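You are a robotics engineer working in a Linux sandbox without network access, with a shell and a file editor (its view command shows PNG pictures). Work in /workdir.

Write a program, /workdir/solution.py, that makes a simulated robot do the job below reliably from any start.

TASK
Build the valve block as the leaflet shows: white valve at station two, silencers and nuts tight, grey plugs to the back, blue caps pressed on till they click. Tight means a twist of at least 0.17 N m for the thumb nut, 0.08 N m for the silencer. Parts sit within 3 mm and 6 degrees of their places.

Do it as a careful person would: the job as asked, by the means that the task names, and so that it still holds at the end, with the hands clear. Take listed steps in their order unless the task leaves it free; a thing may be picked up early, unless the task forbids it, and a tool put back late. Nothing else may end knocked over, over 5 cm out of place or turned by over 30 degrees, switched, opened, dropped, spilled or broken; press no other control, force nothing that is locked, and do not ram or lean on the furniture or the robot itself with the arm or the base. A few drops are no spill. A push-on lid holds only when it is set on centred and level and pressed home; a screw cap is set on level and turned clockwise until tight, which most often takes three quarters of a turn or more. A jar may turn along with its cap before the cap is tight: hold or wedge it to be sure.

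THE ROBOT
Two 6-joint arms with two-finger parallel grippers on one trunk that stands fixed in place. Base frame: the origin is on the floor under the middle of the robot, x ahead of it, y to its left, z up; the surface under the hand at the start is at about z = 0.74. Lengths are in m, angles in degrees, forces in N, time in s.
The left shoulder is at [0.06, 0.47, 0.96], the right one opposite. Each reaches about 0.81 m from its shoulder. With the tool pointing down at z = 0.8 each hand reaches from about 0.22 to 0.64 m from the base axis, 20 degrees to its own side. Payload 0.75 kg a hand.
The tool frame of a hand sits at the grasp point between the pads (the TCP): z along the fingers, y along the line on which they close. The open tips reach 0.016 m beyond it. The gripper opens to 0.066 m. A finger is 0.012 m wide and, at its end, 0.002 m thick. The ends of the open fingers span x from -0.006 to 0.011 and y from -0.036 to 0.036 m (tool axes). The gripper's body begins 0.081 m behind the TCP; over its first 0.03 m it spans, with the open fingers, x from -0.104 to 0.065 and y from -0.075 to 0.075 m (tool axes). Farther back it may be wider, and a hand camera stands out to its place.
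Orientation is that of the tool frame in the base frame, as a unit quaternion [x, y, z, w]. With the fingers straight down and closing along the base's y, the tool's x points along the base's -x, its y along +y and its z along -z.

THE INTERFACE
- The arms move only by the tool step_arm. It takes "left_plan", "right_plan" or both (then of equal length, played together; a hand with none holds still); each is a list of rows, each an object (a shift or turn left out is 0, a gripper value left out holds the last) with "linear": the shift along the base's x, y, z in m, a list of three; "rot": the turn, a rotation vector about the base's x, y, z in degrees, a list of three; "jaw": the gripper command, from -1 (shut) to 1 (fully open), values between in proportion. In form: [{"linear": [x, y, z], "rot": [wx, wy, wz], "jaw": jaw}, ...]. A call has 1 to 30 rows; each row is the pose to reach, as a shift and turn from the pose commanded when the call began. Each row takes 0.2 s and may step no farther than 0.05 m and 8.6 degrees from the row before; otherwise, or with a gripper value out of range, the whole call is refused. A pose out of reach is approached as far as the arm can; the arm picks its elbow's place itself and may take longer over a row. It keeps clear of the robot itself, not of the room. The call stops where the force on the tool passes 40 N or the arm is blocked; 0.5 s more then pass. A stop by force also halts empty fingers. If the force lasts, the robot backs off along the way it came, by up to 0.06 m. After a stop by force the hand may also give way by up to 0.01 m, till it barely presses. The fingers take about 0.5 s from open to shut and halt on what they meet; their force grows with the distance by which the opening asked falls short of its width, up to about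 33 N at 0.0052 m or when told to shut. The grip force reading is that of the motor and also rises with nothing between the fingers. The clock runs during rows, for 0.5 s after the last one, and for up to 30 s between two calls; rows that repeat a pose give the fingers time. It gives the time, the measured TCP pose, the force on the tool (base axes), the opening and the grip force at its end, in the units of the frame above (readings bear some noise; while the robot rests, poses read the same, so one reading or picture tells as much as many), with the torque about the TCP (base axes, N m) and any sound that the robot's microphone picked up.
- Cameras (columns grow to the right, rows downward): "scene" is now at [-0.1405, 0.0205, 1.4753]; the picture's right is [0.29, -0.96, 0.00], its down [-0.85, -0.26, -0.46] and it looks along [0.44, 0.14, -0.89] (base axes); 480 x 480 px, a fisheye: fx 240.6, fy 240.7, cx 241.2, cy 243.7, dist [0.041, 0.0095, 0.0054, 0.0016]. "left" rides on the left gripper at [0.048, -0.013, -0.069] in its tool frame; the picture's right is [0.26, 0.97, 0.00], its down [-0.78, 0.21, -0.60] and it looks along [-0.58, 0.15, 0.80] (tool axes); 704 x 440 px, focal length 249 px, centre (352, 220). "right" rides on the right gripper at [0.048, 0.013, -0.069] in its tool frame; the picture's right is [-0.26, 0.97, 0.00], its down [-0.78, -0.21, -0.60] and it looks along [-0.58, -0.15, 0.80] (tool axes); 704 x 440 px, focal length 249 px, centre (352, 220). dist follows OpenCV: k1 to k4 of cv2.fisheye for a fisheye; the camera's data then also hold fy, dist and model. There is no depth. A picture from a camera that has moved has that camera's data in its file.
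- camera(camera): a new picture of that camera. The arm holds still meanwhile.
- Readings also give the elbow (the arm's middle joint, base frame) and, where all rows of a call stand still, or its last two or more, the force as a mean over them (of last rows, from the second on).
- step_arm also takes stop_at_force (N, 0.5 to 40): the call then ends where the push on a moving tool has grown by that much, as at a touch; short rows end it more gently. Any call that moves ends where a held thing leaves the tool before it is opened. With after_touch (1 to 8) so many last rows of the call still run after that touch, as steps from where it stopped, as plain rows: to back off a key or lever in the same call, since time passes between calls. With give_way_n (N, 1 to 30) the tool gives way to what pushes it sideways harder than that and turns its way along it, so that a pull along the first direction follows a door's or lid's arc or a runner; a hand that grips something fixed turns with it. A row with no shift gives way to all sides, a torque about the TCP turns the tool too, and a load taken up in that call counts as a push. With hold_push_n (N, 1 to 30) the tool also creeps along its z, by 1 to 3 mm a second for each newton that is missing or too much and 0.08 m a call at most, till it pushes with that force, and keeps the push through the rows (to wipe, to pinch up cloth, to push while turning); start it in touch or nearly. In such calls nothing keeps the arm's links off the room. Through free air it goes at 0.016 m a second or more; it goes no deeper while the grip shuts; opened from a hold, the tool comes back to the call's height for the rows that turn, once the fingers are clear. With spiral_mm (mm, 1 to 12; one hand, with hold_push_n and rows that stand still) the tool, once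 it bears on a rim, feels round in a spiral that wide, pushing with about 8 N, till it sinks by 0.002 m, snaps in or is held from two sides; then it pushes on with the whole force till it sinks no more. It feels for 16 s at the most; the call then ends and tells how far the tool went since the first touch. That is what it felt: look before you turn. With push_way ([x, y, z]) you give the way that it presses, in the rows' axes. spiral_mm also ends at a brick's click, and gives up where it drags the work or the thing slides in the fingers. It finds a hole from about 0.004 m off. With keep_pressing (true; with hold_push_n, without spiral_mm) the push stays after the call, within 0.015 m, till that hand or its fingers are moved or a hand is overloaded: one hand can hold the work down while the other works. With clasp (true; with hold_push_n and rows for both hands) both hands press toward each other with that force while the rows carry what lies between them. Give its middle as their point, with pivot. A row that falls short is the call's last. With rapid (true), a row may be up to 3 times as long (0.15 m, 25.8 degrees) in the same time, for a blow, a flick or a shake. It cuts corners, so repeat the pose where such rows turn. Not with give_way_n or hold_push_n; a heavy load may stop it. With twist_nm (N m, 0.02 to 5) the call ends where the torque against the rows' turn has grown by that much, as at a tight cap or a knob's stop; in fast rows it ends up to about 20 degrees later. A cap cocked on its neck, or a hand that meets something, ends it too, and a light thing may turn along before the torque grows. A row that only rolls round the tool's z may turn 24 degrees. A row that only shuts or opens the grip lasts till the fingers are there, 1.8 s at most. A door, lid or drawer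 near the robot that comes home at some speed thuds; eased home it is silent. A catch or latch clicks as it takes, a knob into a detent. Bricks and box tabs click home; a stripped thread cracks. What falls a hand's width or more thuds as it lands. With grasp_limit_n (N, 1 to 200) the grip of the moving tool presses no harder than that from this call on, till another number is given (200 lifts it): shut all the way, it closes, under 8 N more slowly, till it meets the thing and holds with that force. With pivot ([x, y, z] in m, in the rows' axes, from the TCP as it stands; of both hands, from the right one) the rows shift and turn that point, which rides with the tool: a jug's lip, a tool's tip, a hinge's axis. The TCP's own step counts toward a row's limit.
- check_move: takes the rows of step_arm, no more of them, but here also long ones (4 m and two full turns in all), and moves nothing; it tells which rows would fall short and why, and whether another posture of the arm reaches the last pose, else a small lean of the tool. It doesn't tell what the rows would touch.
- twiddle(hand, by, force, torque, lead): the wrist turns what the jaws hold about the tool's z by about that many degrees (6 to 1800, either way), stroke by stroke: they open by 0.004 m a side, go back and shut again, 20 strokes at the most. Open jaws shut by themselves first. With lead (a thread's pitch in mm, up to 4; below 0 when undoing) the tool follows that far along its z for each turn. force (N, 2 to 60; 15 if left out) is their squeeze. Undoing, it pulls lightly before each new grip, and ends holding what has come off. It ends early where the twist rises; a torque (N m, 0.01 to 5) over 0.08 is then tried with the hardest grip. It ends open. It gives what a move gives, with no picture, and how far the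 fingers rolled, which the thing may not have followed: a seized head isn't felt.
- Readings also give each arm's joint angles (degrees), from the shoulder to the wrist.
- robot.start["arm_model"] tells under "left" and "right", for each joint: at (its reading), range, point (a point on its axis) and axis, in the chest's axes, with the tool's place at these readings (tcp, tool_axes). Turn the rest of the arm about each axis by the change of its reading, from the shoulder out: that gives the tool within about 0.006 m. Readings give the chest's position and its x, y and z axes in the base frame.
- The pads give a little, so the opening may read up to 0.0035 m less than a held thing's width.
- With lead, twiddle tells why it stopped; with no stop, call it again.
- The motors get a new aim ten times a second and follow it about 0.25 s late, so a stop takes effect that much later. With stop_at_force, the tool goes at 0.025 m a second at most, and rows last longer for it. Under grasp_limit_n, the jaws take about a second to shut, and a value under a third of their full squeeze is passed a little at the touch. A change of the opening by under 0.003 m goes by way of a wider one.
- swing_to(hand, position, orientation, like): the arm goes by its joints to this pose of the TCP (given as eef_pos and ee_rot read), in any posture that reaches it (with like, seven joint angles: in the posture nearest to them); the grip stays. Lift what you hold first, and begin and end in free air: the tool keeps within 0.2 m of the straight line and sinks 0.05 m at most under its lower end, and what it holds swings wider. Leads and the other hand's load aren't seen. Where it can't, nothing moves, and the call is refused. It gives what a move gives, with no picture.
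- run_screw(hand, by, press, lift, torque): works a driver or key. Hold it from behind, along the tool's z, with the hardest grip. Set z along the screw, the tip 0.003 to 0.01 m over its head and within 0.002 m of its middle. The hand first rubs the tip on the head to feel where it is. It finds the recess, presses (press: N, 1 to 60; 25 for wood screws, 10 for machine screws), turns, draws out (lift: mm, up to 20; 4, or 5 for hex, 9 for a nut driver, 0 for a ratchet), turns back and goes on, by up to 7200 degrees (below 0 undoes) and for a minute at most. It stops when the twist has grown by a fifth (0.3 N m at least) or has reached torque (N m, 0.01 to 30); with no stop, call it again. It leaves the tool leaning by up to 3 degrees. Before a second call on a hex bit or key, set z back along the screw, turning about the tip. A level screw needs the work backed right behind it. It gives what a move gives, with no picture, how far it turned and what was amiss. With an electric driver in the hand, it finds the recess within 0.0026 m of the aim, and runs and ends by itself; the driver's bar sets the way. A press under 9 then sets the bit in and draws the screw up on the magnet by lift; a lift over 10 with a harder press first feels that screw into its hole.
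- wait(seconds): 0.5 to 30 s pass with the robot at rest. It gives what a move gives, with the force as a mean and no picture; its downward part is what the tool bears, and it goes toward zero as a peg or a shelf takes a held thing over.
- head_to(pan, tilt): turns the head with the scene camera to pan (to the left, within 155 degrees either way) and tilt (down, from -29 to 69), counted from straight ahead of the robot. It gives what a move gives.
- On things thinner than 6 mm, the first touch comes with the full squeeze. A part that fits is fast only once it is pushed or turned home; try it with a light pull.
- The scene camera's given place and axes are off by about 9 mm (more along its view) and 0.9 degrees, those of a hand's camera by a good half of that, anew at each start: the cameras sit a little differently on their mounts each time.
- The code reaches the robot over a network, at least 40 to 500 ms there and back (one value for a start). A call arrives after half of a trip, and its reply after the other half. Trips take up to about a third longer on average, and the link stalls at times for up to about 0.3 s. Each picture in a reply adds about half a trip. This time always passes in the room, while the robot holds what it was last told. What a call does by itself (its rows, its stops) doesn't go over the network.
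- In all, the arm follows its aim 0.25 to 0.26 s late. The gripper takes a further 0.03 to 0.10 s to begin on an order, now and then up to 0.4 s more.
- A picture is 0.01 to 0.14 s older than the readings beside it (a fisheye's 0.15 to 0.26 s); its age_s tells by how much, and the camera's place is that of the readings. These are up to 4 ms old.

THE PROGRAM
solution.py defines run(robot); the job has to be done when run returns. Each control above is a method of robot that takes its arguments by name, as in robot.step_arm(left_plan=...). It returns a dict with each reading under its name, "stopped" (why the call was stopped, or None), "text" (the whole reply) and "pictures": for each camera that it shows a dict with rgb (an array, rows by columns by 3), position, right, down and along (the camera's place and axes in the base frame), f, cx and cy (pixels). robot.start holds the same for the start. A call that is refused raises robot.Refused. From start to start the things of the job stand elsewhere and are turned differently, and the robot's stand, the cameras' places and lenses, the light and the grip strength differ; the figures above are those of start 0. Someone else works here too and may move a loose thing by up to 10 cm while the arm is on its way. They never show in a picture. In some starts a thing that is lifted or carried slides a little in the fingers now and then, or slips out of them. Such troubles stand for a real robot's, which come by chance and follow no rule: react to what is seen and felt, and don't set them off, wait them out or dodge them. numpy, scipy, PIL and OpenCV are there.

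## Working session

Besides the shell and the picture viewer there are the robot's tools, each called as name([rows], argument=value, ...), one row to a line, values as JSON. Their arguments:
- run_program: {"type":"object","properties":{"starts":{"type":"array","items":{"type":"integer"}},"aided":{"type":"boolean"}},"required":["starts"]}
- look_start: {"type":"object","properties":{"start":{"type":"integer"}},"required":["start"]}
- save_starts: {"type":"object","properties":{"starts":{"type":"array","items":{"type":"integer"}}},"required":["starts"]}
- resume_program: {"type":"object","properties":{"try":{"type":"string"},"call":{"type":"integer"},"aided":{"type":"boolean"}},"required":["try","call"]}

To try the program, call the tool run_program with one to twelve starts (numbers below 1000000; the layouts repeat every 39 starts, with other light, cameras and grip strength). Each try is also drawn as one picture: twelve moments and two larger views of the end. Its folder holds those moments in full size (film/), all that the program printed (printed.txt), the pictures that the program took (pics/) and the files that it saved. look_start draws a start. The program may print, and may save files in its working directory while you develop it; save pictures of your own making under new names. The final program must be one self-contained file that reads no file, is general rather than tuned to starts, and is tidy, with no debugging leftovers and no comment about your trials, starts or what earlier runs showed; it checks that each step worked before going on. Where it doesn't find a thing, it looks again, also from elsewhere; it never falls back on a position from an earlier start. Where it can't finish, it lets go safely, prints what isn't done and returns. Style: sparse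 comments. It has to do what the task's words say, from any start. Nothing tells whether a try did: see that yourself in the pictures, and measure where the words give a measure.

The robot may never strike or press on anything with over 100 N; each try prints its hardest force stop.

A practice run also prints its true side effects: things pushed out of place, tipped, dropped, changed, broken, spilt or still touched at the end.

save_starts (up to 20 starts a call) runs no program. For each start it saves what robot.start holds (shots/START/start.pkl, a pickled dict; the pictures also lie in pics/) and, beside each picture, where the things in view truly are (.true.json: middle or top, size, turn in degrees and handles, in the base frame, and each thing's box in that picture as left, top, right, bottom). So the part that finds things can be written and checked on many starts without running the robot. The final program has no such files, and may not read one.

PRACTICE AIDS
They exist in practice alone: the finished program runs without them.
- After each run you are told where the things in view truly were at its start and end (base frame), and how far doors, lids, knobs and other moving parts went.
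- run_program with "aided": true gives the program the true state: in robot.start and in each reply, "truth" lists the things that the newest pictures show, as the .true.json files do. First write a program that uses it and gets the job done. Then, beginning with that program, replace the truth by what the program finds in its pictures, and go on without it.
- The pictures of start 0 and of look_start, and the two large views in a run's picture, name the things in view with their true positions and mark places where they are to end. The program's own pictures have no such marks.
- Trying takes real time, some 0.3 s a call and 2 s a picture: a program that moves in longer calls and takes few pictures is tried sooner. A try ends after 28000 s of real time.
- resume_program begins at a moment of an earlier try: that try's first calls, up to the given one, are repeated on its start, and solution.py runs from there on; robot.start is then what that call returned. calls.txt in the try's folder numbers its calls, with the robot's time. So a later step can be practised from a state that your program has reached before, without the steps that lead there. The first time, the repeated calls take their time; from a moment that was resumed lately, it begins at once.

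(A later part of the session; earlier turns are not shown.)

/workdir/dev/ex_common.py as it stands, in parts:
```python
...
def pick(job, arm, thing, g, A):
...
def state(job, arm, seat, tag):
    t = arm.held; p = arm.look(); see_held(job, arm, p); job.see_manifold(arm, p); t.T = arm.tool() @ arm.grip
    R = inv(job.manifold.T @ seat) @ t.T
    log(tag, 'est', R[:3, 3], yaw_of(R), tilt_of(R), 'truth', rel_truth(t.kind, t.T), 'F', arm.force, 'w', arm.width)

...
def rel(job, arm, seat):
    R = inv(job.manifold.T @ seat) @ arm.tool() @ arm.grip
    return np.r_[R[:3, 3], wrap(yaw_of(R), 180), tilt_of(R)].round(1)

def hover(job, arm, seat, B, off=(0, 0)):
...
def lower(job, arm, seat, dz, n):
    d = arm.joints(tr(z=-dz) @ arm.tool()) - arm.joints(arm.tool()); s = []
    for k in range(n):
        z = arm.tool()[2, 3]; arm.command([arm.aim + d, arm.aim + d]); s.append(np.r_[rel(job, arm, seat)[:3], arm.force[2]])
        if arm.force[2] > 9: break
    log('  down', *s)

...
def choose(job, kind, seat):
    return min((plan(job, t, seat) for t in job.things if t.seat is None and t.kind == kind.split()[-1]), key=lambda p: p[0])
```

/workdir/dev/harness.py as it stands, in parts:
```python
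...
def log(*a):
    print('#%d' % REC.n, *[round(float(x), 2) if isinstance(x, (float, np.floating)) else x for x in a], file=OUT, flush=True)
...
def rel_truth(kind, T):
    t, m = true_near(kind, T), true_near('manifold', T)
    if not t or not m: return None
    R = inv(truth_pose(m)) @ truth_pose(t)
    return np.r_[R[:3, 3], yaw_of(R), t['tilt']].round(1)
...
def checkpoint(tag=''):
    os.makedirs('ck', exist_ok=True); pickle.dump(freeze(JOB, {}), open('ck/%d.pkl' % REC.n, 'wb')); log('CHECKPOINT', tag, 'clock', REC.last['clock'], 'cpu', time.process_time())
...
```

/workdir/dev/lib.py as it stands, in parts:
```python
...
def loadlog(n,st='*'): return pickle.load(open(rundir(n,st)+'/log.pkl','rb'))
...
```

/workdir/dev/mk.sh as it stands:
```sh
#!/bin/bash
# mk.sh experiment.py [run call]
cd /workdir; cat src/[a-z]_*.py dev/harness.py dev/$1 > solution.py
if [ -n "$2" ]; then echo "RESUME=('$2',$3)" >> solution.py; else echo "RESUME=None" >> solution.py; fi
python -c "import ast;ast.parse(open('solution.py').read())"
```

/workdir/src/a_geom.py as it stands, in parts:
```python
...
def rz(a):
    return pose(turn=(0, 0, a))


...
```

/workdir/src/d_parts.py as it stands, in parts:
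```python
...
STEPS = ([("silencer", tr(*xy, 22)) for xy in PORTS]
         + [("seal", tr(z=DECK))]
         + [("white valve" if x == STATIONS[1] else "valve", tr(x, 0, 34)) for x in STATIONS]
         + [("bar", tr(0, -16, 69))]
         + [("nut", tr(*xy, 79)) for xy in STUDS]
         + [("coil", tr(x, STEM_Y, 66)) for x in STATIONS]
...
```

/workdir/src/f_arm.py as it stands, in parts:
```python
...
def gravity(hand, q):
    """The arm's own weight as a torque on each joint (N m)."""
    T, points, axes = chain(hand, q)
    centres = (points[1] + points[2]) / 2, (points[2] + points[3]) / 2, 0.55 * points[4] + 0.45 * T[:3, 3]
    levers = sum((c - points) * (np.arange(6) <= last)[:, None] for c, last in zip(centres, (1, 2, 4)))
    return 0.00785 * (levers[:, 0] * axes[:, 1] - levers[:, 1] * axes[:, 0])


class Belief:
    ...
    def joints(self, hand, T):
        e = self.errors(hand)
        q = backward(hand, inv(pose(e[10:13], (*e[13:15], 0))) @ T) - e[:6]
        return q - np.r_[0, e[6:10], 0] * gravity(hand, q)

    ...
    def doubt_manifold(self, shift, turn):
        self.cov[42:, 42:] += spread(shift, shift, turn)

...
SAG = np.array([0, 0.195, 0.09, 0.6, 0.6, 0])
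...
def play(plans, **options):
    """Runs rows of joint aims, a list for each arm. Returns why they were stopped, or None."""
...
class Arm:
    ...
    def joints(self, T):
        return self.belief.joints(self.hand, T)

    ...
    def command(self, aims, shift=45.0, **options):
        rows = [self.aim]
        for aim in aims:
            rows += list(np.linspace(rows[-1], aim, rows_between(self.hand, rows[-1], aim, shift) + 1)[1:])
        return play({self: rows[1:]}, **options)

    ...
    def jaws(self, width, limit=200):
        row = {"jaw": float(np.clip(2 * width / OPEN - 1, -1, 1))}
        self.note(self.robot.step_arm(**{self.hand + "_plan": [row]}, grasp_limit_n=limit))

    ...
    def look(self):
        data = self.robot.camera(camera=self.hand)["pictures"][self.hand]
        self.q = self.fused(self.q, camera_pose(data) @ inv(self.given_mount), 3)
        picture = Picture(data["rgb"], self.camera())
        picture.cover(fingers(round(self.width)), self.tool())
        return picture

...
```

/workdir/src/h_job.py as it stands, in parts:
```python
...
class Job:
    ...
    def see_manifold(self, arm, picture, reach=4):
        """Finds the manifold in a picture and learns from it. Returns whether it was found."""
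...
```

```bash
cd /workdir && cat dev/ex_common.py dev/ex1.py dev/ex2.py dev/lib.py dev/show.py
```

```text
def viewpoint(arm, target, distance, yaw, lean):
    R = rz(yaw) @ DOWN @ ry(-lean)
    return pose(target - apply(R @ arm.mount, distance * unit([0, -0.4, 1]))) @ R

def setup(job):
    seen = {}
    def gather():
        for t in truths(): seen[t['name'], tuple(t['centre'])] = t
    gather(); job.belief.put_manifold(truth_pose(true_near('manifold', np.eye(4))), .5, .3); job.follow_manifold()
    for arm in job.arms: arm.renew_aim(); arm.jaws(3)
    for arm in job.arms:
        for x, dist, yaw, lean in ((40, 270, 20, 10), (60, 230, -60, 0), (100, 200, 70, 10), (0, 220, 0, 30), (110, 190, 140, 0)):
            tg = min((apply(job.manifold.T, (s * x, 0, 30)) for s in (-1, 1)), key=lambda p: norm(p - SHOULDER[arm.hand])); d = tg - SHOULDER[arm.hand]
            T = viewpoint(arm, tg, dist, np.degrees(np.arctan2(d[1], d[0])) + yaw * (1 if arm.hand == 'left' else -1), lean)
            if strain(arm.joints(T)) < 99:
                job.travel(arm, T); log('cal', job.see_manifold(arm, arm.look())); gather()
        log(arm.hand, job.belief.errors(arm.hand))
    for t in seen.values():
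        k = [k for k, n in NAMES.items() if n == t['name']]
        if k and k[0] != 'manifold': job.things.append(Thing(k[0], truth_pose(t))); log(k[0], t['centre'], t['yaw'], t['tilt'])
    checkpoint('setup')

def plan(job, thing, seat):
    rel = job.relief(thing); best = (np.inf,); S = symmetries(thing.kind)
    for arm in job.arms:
        for g in grips_for(thing.kind):
            if g.cost >= best[0]: continue
            c1, A = best_pose(arm, [thing.T @ s @ g.T for s in S], rel, min(OPEN, g.width + 18))
            if c1 + g.cost >= best[0]: continue
            c2, B = best_pose(arm, [job.manifold.T @ seat @ s @ g.T for s in S], rel, g.width + 6)
            if c1 + c2 + g.cost < best[0]: best = (c1 + c2 + g.cost, arm, g, A, B, thing)
    return best

def see_part(job, arm, thing, pic):
    rnd = thing.kind in ROUND
    f = pic.fit(thing.shape, thing.T, spread(3, 3, 1, .3, .3, .01 if rnd else 3), (8, 6, 4, 3, 2, 2))
    log('part', thing.kind, f.quality, int(f.seen), twist_of(inv(thing.T) @ f.T)); thing.T = f.T

def see_held(job, arm, pic):
    t = arm.held; T = arm.tool() @ arm.grip; rnd = t.kind in ROUND
    f = pic.fit(t.shape, T, spread(2, 2, 2, 2, 2, .01 if rnd else 2), (8, 6, 4, 3, 2, 2, 2))
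    if abs(twist_of(inv(T) @ f.T)).max() > .7: log('held', t.kind, f.quality, int(f.seen), twist_of(inv(T) @ f.T))
    arm.grip = inv(arm.tool()) @ f.T; t.T = f.T

def pick(job, arm, thing, g, A):
    G = inv(thing.T) @ A; log('PICK', thing.kind, arm.hand, 'lean', g.lean, 'w', g.width, arm.joints(A))
    arm.jaws(OPEN if g.width > 30 else 56); job.travel(arm, tr(z=55) @ A); see_part(job, arm, thing, arm.look())
    arm.jaws(min(OPEN, g.width + 18))
    for z in (25, 8, 0): arm.edge_to(tr(z=z) @ thing.T @ G, PAD)
    see_part(job, arm, thing, arm.look())
    arm.jaws(0); log('shut', arm.width, arm.miss(thing.T @ G, PAD)); arm.held, arm.grip = thing, inv(arm.tool()) @ thing.T
    arm.move([raised(arm, arm.q, arm.tool()[2, 3] + z) for z in (10, 25, 40, 40, 40)]); see_held(job, arm, arm.look()); log('lifted', arm.width)
    return G

def state(job, arm, seat, tag):
    t = arm.held; p = arm.look(); see_held(job, arm, p); job.see_manifold(arm, p); t.T = arm.tool() @ arm.grip
    R = inv(job.manifold.T @ seat) @ t.T
    log(tag, 'est', R[:3, 3], yaw_of(R), tilt_of(R), 'truth', rel_truth(t.kind, t.T), 'F', arm.force, 'w', arm.width)

def goal(job, arm, seat, z):
    t = arm.held; now = arm.tool() @ arm.grip; T = job.manifold.T @ seat @ tr(z=z); a = yaw_of(inv(T) @ now)
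    return T @ rz(a if t.kind in ROUND else 180 * round(a / 180)) @ inv(arm.grip)

def rel(job, arm, seat):
    R = inv(job.manifold.T @ seat) @ arm.tool() @ arm.grip
    return np.r_[R[:3, 3], wrap(yaw_of(R), 180), tilt_of(R)].round(1)

def hover(job, arm, seat, B, off=(0, 0)):
    t = arm.held; L = LEAD_IN[t.kind]
    if B is not None: job.travel(arm, tr(z=L + 18) @ B); job.belief.doubt_manifold(.5, .2); state(job, arm, seat, 'hover')
    else:
        q = arm.joints(goal(job, arm, seat @ tr(*off), L + 18))
        arm.move([raised(arm, arm.q, arm.tool(q)[2, 3] - 8)] * 2 + [q - k * RUN_IN for k in (1, 1, 0.5, 0.15, 0, 0)], shift=12)
    s = []
    for z in (14, 10, 6, 2):
        T = goal(job, arm, seat @ tr(*off), L + z); arm.edge_to(T, arm.grip[:3, 3]); s.append(rz(-arm.q[0])[:3,:3] @ arm.miss(T, arm.grip[:3, 3])[:3])
    log(' miss', *np.round(s, 1))
    state(job, arm, seat, 'over')

def lower(job, arm, seat, dz, n):
    d = arm.joints(tr(z=-dz) @ arm.tool()) - arm.joints(arm.tool()); s = []
    for k in range(n):
        z = arm.tool()[2, 3]; arm.command([arm.aim + d, arm.aim + d]); s.append(np.r_[rel(job, arm, seat)[:3], arm.force[2]])
        if arm.force[2] > 9: break
    log('  down', *s)

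def release(job, arm, seat):
    t = arm.held; arm.jaws(min(OPEN, arm.width + 10)); arm.held = None; t.seat = seat; job.follow_manifold()
    arm.move([raised(arm, arm.q, arm.tool()[2, 3] + z) for z in (10, 25, 45, 45, 45)]); arm.renew_aim(); p = arm.look(); job.belief.doubt_manifold(.7, .3); job.see_manifold(arm, p); see_part(job, arm, t, p)
    log('RELEASED', t.kind, seat[:3, 3], 'truth', rel_truth(t.kind, t.T))

def choose(job, kind, seat):
    return min((plan(job, t, seat) for t in job.things if t.seat is None and t.kind == kind.split()[-1]), key=lambda p: p[0])
exec(open('/workdir/dev/ex_common.py').read())
def main(job):
    for kind, seat in [STEPS[1]]:
        c, arm, g, A, B, thing = choose(job, kind, seat)
        pick(job, arm, thing, g, A)
        hover(job, arm, seat, B); checkpoint('over'); lower(job, arm, seat, 4, 6)
        state(job, arm, seat, 'down'); checkpoint('down')
        for k in range(4):
            arm.note(REC.twiddle(hand=arm.hand, by=540, lead=1.0, torque=0.15)); log('tw', rel(job, arm, seat), arm.q, arm.torque, arm.width, REC.last['clock']); arm.look(); log(rel_truth(kind, thing.T))
            if 'tight' in arm.text or 'twist' in arm.text: break
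        release(job, arm, seat); checkpoint(kind)
def main(job):
    for arm in job.arms: arm.renew_aim()
    job.belief.put_manifold(tr(900,0,740),1,1); job.follow_manifold()
    arm = job.arms[0]; job.park(job.arms[1]); Z0=np.zeros(3)
    for mode in ('cart', 'nnls', 'rev', 'diag'):
        rng = np.random.default_rng(0); EE = []
        for n in range(10):
            while True:
                T = tr(rng.uniform(330, 520), rng.uniform(-20, 200), 860) @ rz(rng.uniform(-90, 0)) @ DOWN @ ry(-rng.choice([0, 16])); q = arm.joints(T)
                if 40 < q[2] < 90: break
            Z = rz(-q[0])[:3, :3]; tang = Z[1]; arm.renew_aim()
            side = lambda z: (-tang * 0.15 * z if mode == 'diag' else 0)
            arm.move([arm.joints(pose(UP * 60 - 8 * tang) @ T)] * 2 + (arm.run_in(arm.joints(tr(z=24) @ T)) if mode == 'nnls' else [arm.joints(pose(UP * 40 - 6 * tang) @ T)] + [arm.joints(pose(UP * 24 + side(24)) @ T)] * 2))
            E = [Z @ arm.miss(tr(z=24) @ T, Z0)[:3]]; way = 1
            for z in (20, 16, 12, 8, 4, 0):
                Tk = pose(UP * z + side(z)) @ T
                if mode == 'nnls': arm.edge_to(Tk, Z0, False)
                else:
                    d = arm.miss(Tk, Z0)[:3] * [.8, .8, 1]; t = d @ tang
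                    if mode == 'diag': d += .2 * t * tang
                    if mode == 'rev' and t * way < -0.35: way = -way; d += way * tang * 1.2
                    t = backward('left', pose(d) @ forward('left', arm.aim)); arm.command([t, t])
                E.append(Z @ arm.miss(Tk, Z0)[:3])
            E = np.array(E); EE.append(E); log(mode, int(q[2]), E[:, 0].round(1), E[:, 1].round(1), arm.miss(T, Z0)[3:])
        log(mode, 'rms\n', np.sqrt(np.mean(np.square(EE), 0)).T)
import os,glob,pickle,json,sys
os.environ['OMP_NUM_THREADS']='1'
exec(''.join(open(f).read() for f in sorted(glob.glob('/workdir/src/[a-z]_*.py'))))
np.set_printoptions(linewidth=220,suppress=True,precision=2)
def rundir(n,st='*'): return sorted(glob.glob(f'/workdir/runs/{int(n):03d}_start{st}'))[0]
def loadlog(n,st='*'): return pickle.load(open(rundir(n,st)+'/log.pkl','rb'))
def jt(m):
    T,p,a=chain(m['hand'],m['q']); return np.cross(a,T[:3,3]-p)@m['force']/1000+a@m['torque']
from lib import *
# show.py run[:start] cols scale n n n [crop=x0,y0,x1,y1] [plain]
r=sys.argv[1].split(':'); d=rundir(*r); cols=int(sys.argv[2]); sc=float(sys.argv[3]); crop=[0,0,704,440]; ns=[]; plain=False
for a in sys.argv[4:]:
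    if a.startswith('crop='): crop=[int(x) for x in a[5:].split(',')]
    elif a=='plain': plain=True
    else: ns.append(int(a))
P={p['n']:p for p in loadlog(*r)['pics']}; ims=[]
files=sorted([f for f in glob.glob(d+'/pics/*t.png') if '/000_' not in f],key=lambda f:int(f.split('/')[-1].split('_')[0])); files=dict(zip(sorted(P)[::-1],files[::-1]))
for n in ns:
    n=min(P,key=lambda k:abs(k-n+.1)); p=P[n]; im=cv2.resize(cv2.imread(files[n]),None,fx=sc,fy=sc,interpolation=cv2.INTER_CUBIC if sc>=1 else cv2.INTER_AREA); best={}
    for k,T0,T,q,seen in p['fits']:
        key=[b for b in best if b[0]==k and norm(best[b][0][:3,3]-T[:3,3])<(150 if k=='manifold' else 25)]; key=key[0] if key else (k,len(best))
        if key not in best or q>best[key][1]: best[key]=(T,q)
    for (k,_),(T,q) in ([] if plain else best.items()):
        E=SHAPES[k].outline(inv(T)[:3,3]); X=apply(T,E[:,:3])
        for u in project(X[X[:,2]>5]):
            if abs(u).max()<2000: cv2.circle(im,tuple(np.round(((u+.5)*sc-.5)*16).astype(int)),8,(0,255,0) if k=='manifold' else (0,255,255) if k=='seal' else (0,0,255),-1,cv2.LINE_AA,4)
    c=(np.array(crop)*sc).astype(int); im=im[c[1]:c[3],c[0]:c[2]].copy(); cv2.putText(im,str(n),(2,14),0,.5,(0,255,255),1); ims.append(im)
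ims+=[ims[0]*0]*(-len(ims)%cols)
cv2.imwrite('/tmp/a.png',np.vstack([np.hstack(ims[i:i+cols]) for i in range(0,len(ims),cols)]))
```

View /workdir/start0/pics/000_scene.png

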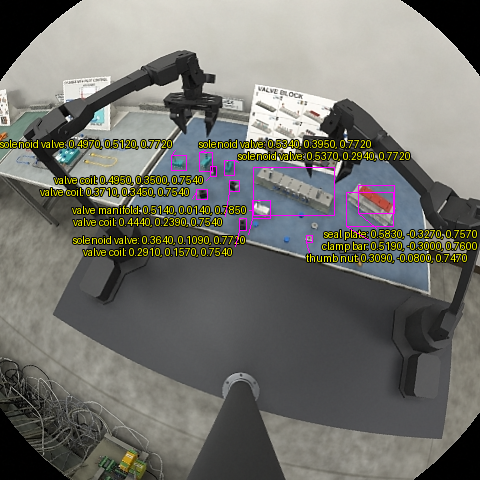

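```bash
cd /workdir && ls runs && cat runs/015_start8/out.txt | cut -c1-330 && cat runs/014_start8/out.txt | head -70 | cut -c1-200; ls runs/015_start8 runs/015_start8/pics
```

```text
003_start0
004_start0
005_start5
006_start10
006_start28
006_start5
007_start10
008_start10
009_start10
010_start10
011_start8
012_start8
013_start8
014_start8
015_start8
#26 PICK silencer right lean 0 w 16 [ 42.53  17.03 128.87  -5.44  35.59  -1.88]
#29 part silencer 0.65 100 [ 0.82 -0.14 -0.01 -0.01 -0.    0.  ]
#34 part silencer 0.55 100 [-0.27  0.44  0.47 -0.01  0.   -0.  ]
#35 shut 15.2 [ 0.67 -0.34  1.2   0.37 -0.08  0.32]
#37 lifted 15.2
#39 hover est [ 2.07  0.29 27.13] -14.94 0.88 truth [135.8   8.7  49.  -14.    1. ] F [1.5 2.2 2.8] w 15.2
#43  miss [ 0.1  0.6 -1. ] [ 0.3 -0.5  0.5] [ 0.2 -0.2 -0.6] [-0.4 -0.3 -1.1]
#44 over est [-0.49 -0.11 11.14] -14.65 1.09 truth [133.8   7.7  33.  -14.    1. ] F [0.9 1.2 3.1] w 15.2
#44 CHECKPOINT over clock 93.9 cpu 1.85
#46   down [-0.3  0.7  7.1  3.8] [ 0.3  0.9  5.3 13.6]
#47 down est [0.56 0.38 5.45] -14.84 1.83 truth [134.8   8.7  27.  -13.    0. ] F [ 3.   1.4 13.6] w 15.2
#47 CHECKPOINT down clock 96.8 cpu 2.13
#48    >> twiddle None ['fingers rolled: 331.0', 'strokes: 6']
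#48 tw [  3.4   3.9 -13.7  12.2   2.5] [ 39.93  37.15  88.61  -4.79  56.92 148.  ] [-0.15  0.23 -0.02] 65.9 176.3
#49 [134.8   8.7  26.   23.    0. ]
#50    >> twiddle the force on the tool changed by as much as was asked; the commanded pose is now the measured one ['stopped: the force on the tool changed by as much as was asked; the commanded pose is now the measured one', 'fingers rolled: 92.0', 'strokes: 2']
#50 tw [  5.6 -11.2   0.2  -9.1   4.3] [ 40.73  35.63  88.44  -4.29  61.62 169.8 ] [ 0.1  -0.19  0.09] 65.9 236.9
#51 None
#52    >> twiddle the twist at the wrist rose to the torque asked for ['fingers rolled: 77.0', 'strokes: 4', 'stopped: the twist at the wrist rose to the torque asked for']
#52 tw [10.8 -5.2 -8.  66.7  5.5] [39.51 36.37 88.93 -3.7  59.73 92.4 ] [ 0.15 -0.18  0.03] 65.9 321.3
#53 [133.7   8.3  25.  -98.    0. ]
#55    >> step_arm None ['right hand out of reach, approached as far as the arm can: row 12 (row 12: joint 6 at its end (1 is at the shoulder); short by 0.001 m and 4.0 degrees)']
#57 manifold right q 0.66 seen 225 [ 1.95 -4.03  0.42  0.05  0.01 -1.9 ]
#57 part silencer 0.34 100 [ 0.33 -2.77  0.33  0.02 -0.01 -0.  ]
#57 RELEASED silencer [134.   8.  22.] truth None
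#57 CHECKPOINT silencer clock 326.7 cpu 2.66
#7 manifold left q 0.76 seen 805 [-6.65  4.45 -3.56  1.72  2.06 -2.88]
#7 cal True
#9 manifold left q 0.79 seen 299 [ 1.89 -0.38  1.2  -0.24 -0.19 -0.07]
#9 cal True
#11 manifold left q 0.79 seen 401 [-0.71  0.55  0.17 -0.04 -0.    0.06]
#11 cal True
#13 manifold left q 0.82 seen 553 [-0.83  1.21 -0.02  0.16  0.13  0.19]
#13 cal True
#15 cal True
#15 left [-0.05  0.11 -0.2  -1.37 -0.65 -2.76  0.02 -0.06  0.03 -0.04 -5.08  1.31  4.87 -0.21  0.35 -0.01 -0.07 -0.05  0.15 -0.04 -0.03]
#18 manifold right q 0.83 seen 797 [16.25 15.53 -4.11  3.51 -4.18  3.25]
#18 cal True
#20 manifold right q 0.91 seen 268 [-1.94  0.3   0.85 -0.12 -0.03 -0.03]
#20 cal True
#22 manifold right q 0.76 seen 383 [ 0.2   1.2   0.37  0.13 -0.01 -0.03]
#22 cal True
#24 manifold right q 0.82 seen 607 [ 0.28 -0.73  0.14 -0.    0.02  0.02]
#24 cal True
#26 cal True
#26 right [-1.23 -0.01 -0.23  5.01 -1.17  0.54  0.02 -0.04  0.03 -0.05 -5.76 -0.52  2.99  0.24  0.09  0.01 -0.07 -0.03  0.13 -0.01 -0.  ]
#26 seal [0.53, -0.37, 0.757] -86.0 0
#26 bar [0.46, -0.375, 0.76] -86.0 0
#26 valve [0.498, 0.251, 0.772] 105.0 0
#26 coil [0.485, 0.175, 0.754] -140.0 0
#26 valve [0.526, 0.091, 0.772] 73.0 0
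#26 coil [0.414, 0.352, 0.754] 113.0 0
#26 valve [0.351, 0.255, 0.772] 174.0 0
#26 coil [0.277, 0.354, 0.754] 50.0 0
#26 valve [0.594, 0.364, 0.772] 6.0 0
#26 coil [0.662, 0.242, 0.754] -177.0 0
#26 cap [0.293, 0.127, 0.746] -172.0 0
#26 cap [0.247, -0.035, 0.746] 103.0 0
#26 cap [0.27, -0.072, 0.746] 100.0 0
#26 cap [0.306, -0.041, 0.746] 92.0 0
#26 nut [0.299, -0.13, 0.747] -33.0 0
#26 silencer [0.382, -0.266, 0.766] 60.0 0
#26 silencer [0.292, -0.267, 0.759] -107.0 0
#26 CHECKPOINT setup clock 69.5 cpu 3.96
#26 PICK silencer right lean 0 w 16 [ 42.55  18.44 128.26  -5.45  34.78  -1.86]
#29 part silencer 0.61 100 [ 0.33  0.42  0.1  -0.01  0.01 -0.  ]
#34 part silencer 0.56 100 [ 0.03 -0.14  0.45 -0.01 -0.   -0.  ]
#35 shut 15.2 [-0.26 -0.21  0.79  0.36  0.16  0.06]
#37 lifted 15.2
#39 hover est [ 2.14 -0.86 27.49] -14.98 0.82 truth [136.8   7.8  49.  -14.    1. ] F [1.  0.9 3.6] w 15.2
#43  miss [-0.2 -1.  -0.4] [-0.7 -0.8 -0.4] [ 0.2 -0.3 -0.7] [-0.1 -0.4 -0.5]
#44 over est [ 2.46 -0.22 10.61] -15.21 1.3 truth [136.8   8.8  32.  -14.    1. ] F [2.3 1.8 3.5] w 15.2
#44 CHECKPOINT over clock 94.1 cpu 4.78
#46   down [2.4 0.2 8.6 4.1] [ 0.5 -0.2  5.6 12.8]
#51  miss [ 0.6  0.3 -0.5] [ 0.9 -0.3 -0.3] [ 1.  -0.3  1. ] [ 0.5 -0.2 -1.9]
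#52 over est [ 0.26 -2.35 12.33] -15.54 0.69 truth [132.7  10.   33.  -13.    1. ] F [-2.4 -2.7  2.4] w 15.2
#52 CHECKPOINT over clock 105.0 cpu 4.91
#54   down [-0.5 -1.5  9.   6.4] [-1.4 -0.7  8.9 11.3]
#59  miss [2.4 0.7 0.9] [ 0.2 -1.6 -0.9] [-1.  -1.3 -1.1] [-1.3  0.2 -0.6]
#60 over est [-1.54  0.65 10.68] -15.69 0.92 truth [131.5  12.9  31.  -13.    0. ] F [0.2 0.2 3.8] w 15.2
#60 CHECKPOINT over clock 115.6 cpu 5.06
#62   down [-1.5  1.   9.   8.6] [-2.6  2.3  9.1 12.9]
#67  miss [-0.5 -0.6 -0.5] [0.2 0.3 0. ] [ 0.4  0.3 -1. ] [ 0.2  0.5 -0.1]
#68 over est [ 0.31  0.16 10.21] -16.06 0.66 truth [133.6  12.   30.  -13.    2. ] F [2.  0.8 4. ] w 15.2
#68 CHECKPOINT over clock 126.4 cpu 5.2
#69   down [ 0.2  0.5  9.1 11.2]
#70 down est [0.24 0.27 9.16] -16.2 0.7 truth [133.6  12.   29.  -13.    2. ] F [ 2.1  1.8 11.2] w 15.2
#70 CHECKPOINT down clock 127.9 cpu 5.28
#71    >> twiddle the arm has no room for the strokes ['fingers rolled: 165.0', 'strokes: 5', 'stopped: the arm has no room for the strokes']
#71 tw [-6.8  4.8 13.3  8.1  4.5] [-0.01 -0.06  0.06] 15.2 163.6
#72 None
#73    >> twiddle the arm has no room for the strokes ['fingers rolled: 3.0', 'strokes: 3', 'stopped: the arm has no room for the strokes']
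#73 tw [ -4.4   5.8  14.  -14.9   4. ] [ 0.05  0.1  -0.04] 15.2 194.2
#74 None
#75    >> twiddle the grip shut on nothing ['fingers rolled: 0.0', 'strokes: 0', 'stopped: the grip shut on nothing']
#75 tw [  2.3  -1.2  12.9 -15.    2. ] [-0.16  0.12 -0.03] 0.0 210.2
runs/015_start8:
calls.txt
ck
film
film.png
log.pkl
out.txt
pics
printed.txt
solution.py

runs/015_start8/pics:
036_right.json
036_right.png
040_right.json
040_right.png
045_right.json
045_right.png
049_right.json
049_right.png
052_right.json
052_right.png
058_right.json
058_right.png
061_right.json
061_right.png
064_right.json
064_right.png
067_right.json
067_right.png
070_right.json
070_right.png
074_right.json
074_right.png
```

```bash
cd /workdir && cat > dev/ex1.py <<'EOF'
exec(open('/workdir/dev/ex_common.py').read())
def roll(arm, to, step=23, **o):
    n = int(np.ceil(abs(to - arm.aim[5]) / step))
    return play({arm: [np.r_[arm.aim[:5], a] for a in np.linspace(arm.aim[5], to, n + 1)[1:]]}, **o)
def relax(arm):
    arm.way[:] = 0; arm.command([arm.q - SAG * gravity(arm.hand, arm.q)])
def screw(job, arm, seat, n, tq):
    t = arm.held; w = arm.width
    for k in range(n):
        st = roll(arm, 165, twist_nm=tq); log('stroke', k, rel(job, arm, seat), arm.q, 'F', arm.force, 'T', arm.torque, arm.width, REC.last['clock'])
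        if st: arm.look(); log(rel_truth(t.kind, t.T)); checkpoint('stopped'); return
        relax(arm); arm.jaws(w + 7); roll(arm, -165); log('  back', rel(job, arm, seat)); p = arm.look(); job.belief.doubt_manifold(.5, .2); job.see_manifold(arm, p); log('  truth', rel_truth(t.kind, t.T), job.belief.x[42:])
        arm.jaws(0, 12)
def main(job):
    for kind, seat in [STEPS[1]]:
        c, arm, g, A, B, thing = choose(job, kind, seat)
        pick(job, arm, thing, g, A)
        B = B @ rz(-160 - arm.joints(B)[5])
        hover(job, arm, seat, B); checkpoint('over'); lower(job, arm, seat, 3, 6)
        state(job, arm, seat, 'down'); checkpoint('down')
        screw(job, arm, seat, 9, 0.1)
EOF
dev/mk.sh ex1.py 014_start8 26
```

```text
(no output)
```

resume_program(try="014_start8", call=26, aided=true)

```text
start 8: the program ran to its end; ended at 206 s after 75 calls; force stops 0; side effects: none; picture: runs/016_start8/film.png
truly, at the start (base frame, m): valve manifold middle [0.412, -0.042, 0.785], turned -92.0 degrees; seal plate middle [0.53, -0.37, 0.757], turned -86.0 degrees; clamp bar middle [0.46, -0.375, 0.76], turned -86.0 degrees; solenoid valve middle [0.498, 0.251, 0.772], turned 105.0 degrees; valve coil middle [0.485, 0.175, 0.754], turned -140.0 degrees; solenoid valve middle [0.526, 0.091, 0.772], turned 73.0 degrees; valve coil middle [0.414, 0.352, 0.754], turned 113.0 degrees; solenoid valve middle [0.351, 0.255, 0.772], turned 174.0 degrees; valve coil middle [0.277, 0.354, 0.754], turned 50.0 degrees; solenoid valve middle [0.594, 0.364, 0.772], turned 6.0 degrees; valve coil middle [0.662, 0.242, 0.754], turned -177.0 degrees; coil cap middle [0.293, 0.127, 0.746], turned -172.0 degrees; coil cap middle [0.247, -0.035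, 0.746], turned 103.0 degrees; coil cap middle [0.27, -0.072, 0.746], turned 100.0 degrees; coil cap middle [0.306, -0.041, 0.746], turned 92.0 degrees; thumb nut middle [0.299, -0.13, 0.747], turned -33.0 degrees
truly, at the end (base frame, m): valve manifold middle [0.412, -0.042, 0.785], turned -92.0 degrees; seal plate middle [0.53, -0.37, 0.757], turned -86.0 degrees; clamp bar middle [0.46, -0.375, 0.76], turned -86.0 degrees; solenoid valve middle [0.498, 0.251, 0.772], turned 105.0 degrees; valve coil middle [0.485, 0.175, 0.754], turned -140.0 degrees; solenoid valve middle [0.526, 0.091, 0.772], turned 73.0 degrees; valve coil middle [0.414, 0.352, 0.754], turned 113.0 degrees; solenoid valve middle [0.351, 0.255, 0.772], turned 174.0 degrees; valve coil middle [0.277, 0.354, 0.754], turned 50.0 degrees; solenoid valve middle [0.594, 0.364, 0.772], turned 6.0 degrees; valve coil middle [0.662, 0.242, 0.754], turned -177.0 degrees; coil cap middle [0.306, -0.041, 0.746], turned 92.0 degrees; silencer middle [0.431, -0.242, 0.748], turned -6.0 degrees; silencer holder middle [0.37, -0.288, 0.747], turned -120.0 degrees; ribbed rest middle [0.505, -0.372, 0.747], turned -86.0 degrees; leaflet middle [0.708, -0.032, 0.873], turned -79.0 degrees
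```

```bash
cd /workdir && cat > dev/o.sh <<'EOF'
#!/bin/bash
cat $(ls -d /workdir/runs/* | tail -1)/out.txt | cut -c1-${1:-260}
EOF
chmod +x dev/o.sh; dev/o.sh
```

```text
#26 PICK silencer right lean 0 w 16 [ 42.53  17.03 128.87  -5.44  35.59  -1.88]
#29 part silencer 0.63 100 [ 0.33  0.44  0.17 -0.01  0.    0.  ]
#34 part silencer 0.51 100 [ 0.14 -0.23  0.35 -0.   -0.   -0.  ]
#35 shut 15.2 [-0.33 -0.29  0.27  0.61  0.08 -0.19]
#37 lifted 15.2
#39 hover est [ 0.83 -0.08 26.04] 140.96 0.74 truth [135.8   7.7  47.  142.    0. ] F [0.9 1.5 3.5] w 15.2
#43  miss [2.1 0.1 0.5] [ 3.3 -0.   1.6] [-0.3  0.2 -1.6] [-2.8  0.4 -2. ]
#44 over est [-1.46  2.26 12.21] 140.83 0.89 truth [133.7   9.7  33.  142.    1. ] F [-0.5  0.   2.9] w 15.2
#44 CHECKPOINT over clock 96.8 cpu 2.07
#46   down [-1.9  3.   9.4  2.7] [-2.1  3.5  8.7 10. ]
#47 down est [-2.16  3.42  9.24] 140.74 1.1 truth [132.7  10.6  30.  142.    1. ] F [ 0.9  1.  10. ] w 15.2
#47 CHECKPOINT down clock 99.7 cpu 2.36
#48 stroke 0 [-3.8  3.1  8.8 -2.3  0.8] [ 41.27  33.9   89.58  -6.11  57.26 164.2 ] F [-1.6 -0.8  7.7] T [-0.11  0.13  0.05] 15.2 104.0
#51   back [ -3.1   3.8   8.9 -34.1   1.2]
#52   truth [199.2  26.   -5.   86.   91. ] [412.29 -42.22 -92.01]
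#54 stroke 1 [-4.4  2.7  9.2 -2.   0.7] [ 41.37  33.86  89.57  -6.11  57.36 164.1 ] F [ 0.7  0.8 -2.2] T [-0.09  0.02  0.06] 0.0 115.8
#57   back [ -3.4   3.2   9.6 -33.6   1.1]
#58   truth [199.2  26.   -5.   86.   91. ] [412.56 -41.95 -92.01]
#60 stroke 2 [-4.   2.4 10.1 -2.2  0.6] [ 41.41  33.77  89.52  -6.2   57.53 164.4 ] F [ 2.9  2.8 -0.9] T [-0.11  0.17 -0.07] 0.0 127.7
#63   back [ -2.8   2.9  10.5 -33.4   1. ]
#64   truth [199.2  26.   -5.   86.   91. ] [412.55 -42.05 -92.01]
#66 stroke 3 [-4.5  3.2 11.1 -2.3  0.8] [ 41.38  33.71  89.44  -6.21  57.52 164.4 ] F [ 2.7  1.7 -1.2] T [-0.06  0.16 -0.07] 0.0 139.2
#69   back [ -4.2   3.8  11.4 -33.2   1.3]
#70   truth [199.2  26.   -5.   86.   91. ] [412.51 -41.99 -91.96]
#72 stroke 4 [-4.8  3.2 11.8 -2.3  0.8] [ 41.44  33.63  89.42  -6.28  57.54 164.5 ] F [3.7 2.6 0.5] T [-0.07  0.14 -0.06] 0.0 151.0
#75   back [ -4.2   4.3  12.1 -33.5   1.4]
#76   truth [199.2  26.   -5.   86.   91. ] [412.38 -42.12 -91.97]
#78 stroke 5 [-4.8  3.8 12.4 -2.   0.9] [ 41.4   33.55  89.43  -6.3   57.54 164.2 ] F [ 1.2 -0.2 -1.2] T [-0.03 -0.08  0.06] 0.0 162.6
#81   back [ -3.8   3.7  12.5 -33.3   1.2]
#82   truth [199.2  26.   -5.   86.   91. ] [412.53 -42.26 -92.01]
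#84 stroke 6 [-5.7  4.4 12.8 -1.8  1.1] [ 41.44  33.5   89.44  -6.38  57.32 164.1 ] F [ 1.2  1.8 -1.6] T [ 0.05 -0.13  0.03] 0.0 174.2
#87   back [ -5.1   5.4  13.2 -33.2   1.7]
#88   truth [199.2  26.   -5.   86.   91. ] [412.47 -42.05 -91.99]
#90 stroke 7 [-5.8  5.2 13.5 -1.7  1.3] [ 41.46  33.43  89.41  -6.48  57.24 164.1 ] F [ 4.   3.6 -0.7] T [-0.15  0.16  0.  ] 0.0 186.1
#93   back [ -4.8   5.3  14.1 -33.    1.6]
#94   truth [199.2  26.   -5.   86.   91. ] [412.54 -41.94 -91.97]
#96 stroke 8 [-6.   5.6 14.8 -2.   1.3] [ 41.46  33.36  89.24  -6.51  57.45 164.4 ] F [ 1.9  1.1 -1. ] T [-0.04  0.08  0.01] 0.0 198.2
#99   back [ -5.    5.8  15.2 -33.4   1.7]
#100   truth [199.2  26.   -5.   86.   91. ] [412.5  -42.05 -92.  ]
```

```bash
cd /workdir/dev && cat > mv.py <<'EOF'
from lib import *
L=loadlog(*sys.argv[1].split(':'))
for m in L['moves']:
    if int(sys.argv[2])<=m['n']<=int(sys.argv[3]):
        print(m['n'],len(m['aims']),'daim',m['aims'][-1]-m['aim0'],'dq',m['q']-m['q0'],'lag',m['aims'][-1]-(m['q']-SAG*gravity(m['hand'],m['q'])))
EOF
python mv.py 16 36 62; python - <<'EOF'
from lib import *
L=loadlog(16)
for e in L['log']:
    if e['n'] in (40,41): print(e['k'],e['r']['text'])
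EOF
```

```text
36 5 daim [ 0.2  -8.33 -2.42  0.18  8.69 -0.58] dq [-0.   -6.67 -1.18  0.2   7.94 -0.3 ] lag [ 0.16 -0.9  -0.43  0.05  0.06 -0.05]
38 25 daim [  -1.91   22.98  -37.5     0.6    16.08 -158.31] dq [  -1.93   21.27  -37.82    0.8    15.98 -158.5 ] lag [ 0.18  1.31 -0.01 -0.13  0.1   0.14]
40 2 daim [ 0.13  0.45  0.   -0.24 -0.37  0.28] dq [ 0.18  0.55  0.02 -0.28 -0.08  0.43] lag [ 0.12  1.23 -0.06 -0.   -0.19  0.02]
41 2 daim [ 0.05  0.37  0.   -0.13 -0.58  0.16] dq [ 0.02  0.65 -0.06 -0.03 -0.12  0.1 ] lag [ 0.15  0.95 -0.01 -0.1  -0.66  0.08]
42 2 daim [ 0.03  0.23  0.   -0.13 -0.76  0.16] dq [ 0.02  0.12 -0.04 -0.09 -0.87  0.1 ] lag [ 0.16  1.06  0.03 -0.14 -0.55  0.14]
43 2 daim [ 0.03  0.63  0.   -0.07 -0.43  0.1 ] dq [ 0.01  0.44  0.   -0.09 -0.91  0.1 ] lag [ 0.18  1.26  0.03 -0.12 -0.06  0.14]
45 2 daim [-0.    0.31  0.1  -0.   -0.41  0.01] dq [-0.04  0.37 -0.04  0.03 -0.43  0.01] lag [ 0.18  1.23  0.1  -0.12 -0.05  0.15]
46 2 daim [-0.    0.31  0.1  -0.   -0.41  0.01] dq [ 0.02  0.05  0.07 -0.09 -0.27  0.1 ] lag [ 0.16  1.5   0.13 -0.03 -0.19  0.05]
48 15 daim [  0.     0.     0.     0.     0.   324.05] dq [  0.12   0.06  -0.02  -0.11  -0.21 323.27] lag [ 0.01  1.49  0.11  0.09 -0.01  0.8 ]
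49 1 daim [-0.01 -1.49 -0.11 -0.09  0.01 -0.8 ] dq [ 0.01  0.04 -0.03  0.    0.    0.2 ] lag [-0.01 -0.04  0.03 -0.   -0.   -0.2 ]
51 15 daim [   0.     0.     0.     0.     0.  -329.2] dq [  -0.03   -0.05    0.05   -0.01   -0.05 -328.4 ] lag [ 0.03  0.02 -0.02  0.01  0.05 -0.9 ]
54 15 daim [  0.   0.   0.   0.   0. 330.] dq [  0.02  -0.01  -0.06   0.11   0.23 328.9 ] lag [-0.1   0.04  0.02  0.   -0.1   0.9 ]
55 1 daim [ 0.1  -0.04 -0.02 -0.    0.1  -0.9 ] dq [-0.03 -0.01 -0.    0.02  0.    0.3 ] lag [ 0.03  0.01  0.   -0.02 -0.   -0.3 ]
57 15 daim [   0.     0.     0.     0.     0.  -329.1] dq [   0.02   -0.04    0.01   -0.09    0.08 -328.5 ] lag [ 0.01  0.05 -0.01  0.1  -0.09 -0.7 ]
60 15 daim [  0.   0.   0.   0.   0. 330.] dq [  0.01  -0.02  -0.     0.1    0.01 329.3 ] lag [-0.03  0.09  0.04  0.09 -0.16  0.6 ]
61 1 daim [ 0.03 -0.09 -0.04 -0.09  0.16 -0.6 ] dq [-0.04 -0.    0.   -0.01 -0.2   0.2 ] lag [ 0.04  0.   -0.    0.01  0.2  -0.2 ]
{'right_plan': [{'linear': [-2.207317226611849e-05, 0.0005413489754559464, -0.003568444421922322], 'rot': [-0.17823978106980734, -0.08245347042528152, 0.007557137989549695]}, {'linear': [-2.207317226611849e-05, 0.0005413489754559464, -0.003568444421922322], 'rot': [-0.17823978106980734, -0.08245347042528152, 0.007557137989549695]}]} clock: 93.5
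left_eef_pos: [0.2924, 0.6158, 0.9974]
left_ee_rot: [0.025, 1.0, 0.009, -0.003]
left_contact_force: [1.1, 0.9, -1.1]
left_ft_torque: [0.0, 0.02, 0.04]
left_gripper_width: 0.0022
left_grasp_force: 0.1
left_joint angles: [-31.3, -14.7, 0.0, 117.9, -1.1, 76.7, -34.0]
left_elbow: [0.0439, 0.4599, 1.2651]
right_eef_pos: [0.4177, -0.1811, 0.8244]
right_ee_rot: [0.978, 0.203, 0.007, 0.045]
right_contact_force: [-1.4, -2.0, 3.0]
right_ft_torque: [-0.04, 0.17, -0.03]
right_gripper_width: 0.0152
right_grasp_force: 23.0
right_joint angles: [41.0, 32.3, 0.0, 89.5, -5.7, 60.0, -159.5]
right_elbow: [0.2188, -0.3318, 1.182]
right joints allow a turn about the tool's z of: [330.0, -10.0]
chest position: [-0.0, -0.0, 0.96]
chest axes: [[1.0, 0.0, 0.0], [0.0, 1.0, 0.0], [0.0, 0.0, 1.0]]
head pan, tilt: [-19.8, 47.4]
{'right_plan': [{'linear': [0.0008413587185445408, 0.000860547175642921, -0.003005848893417351], 'rot': [0.08497610074507327, -0.22399455936878288, 0.008013717699631703]}, {'linear': [0.0008413587185445408, 0.000860547175642921, -0.003005848893417351], 'rot': [0.08497610074507327, -0.22399455936878288, 0.008013717699631703]}]} clock: 94.6
left_eef_pos: [0.2924, 0.6158, 0.9974]
left_ee_rot: [0.025, 1.0, 0.009, -0.003]
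left_contact_force: [1.7, 0.5, -0.8]
left_ft_torque: [0.02, -0.01, 0.07]
left_gripper_width: 0.0022
left_grasp_force: 0.1
left_joint angles: [-31.3, -14.7, 0.0, 117.9, -1.1, 76.7, -34.0]
left_elbow: [0.0439, 0.4599, 1.2651]
right_eef_pos: [0.4171, -0.1816, 0.8194]
right_ee_rot: [0.978, 0.203, 0.004, 0.047]
right_contact_force: [-7.9, -5.3, 2.5]
right_ft_torque: [-0.11, 0.21, -0.06]
right_gripper_width: 0.0152
right_grasp_force: 23.0
right_joint angles: [41.1, 33.0, 0.0, 89.5, -5.7, 59.9, -159.4]
right_elbow: [0.2211, -0.3301, 1.179]
right joints allow a turn about the tool's z of: [330.0, -10.0]
chest position: [-0.0, -0.0, 0.96]
chest axes: [[1.0, 0.0, 0.0], [0.0, 1.0, 0.0], [0.0, 0.0, 1.0]]
head pan, tilt: [-19.8, 47.4]
```

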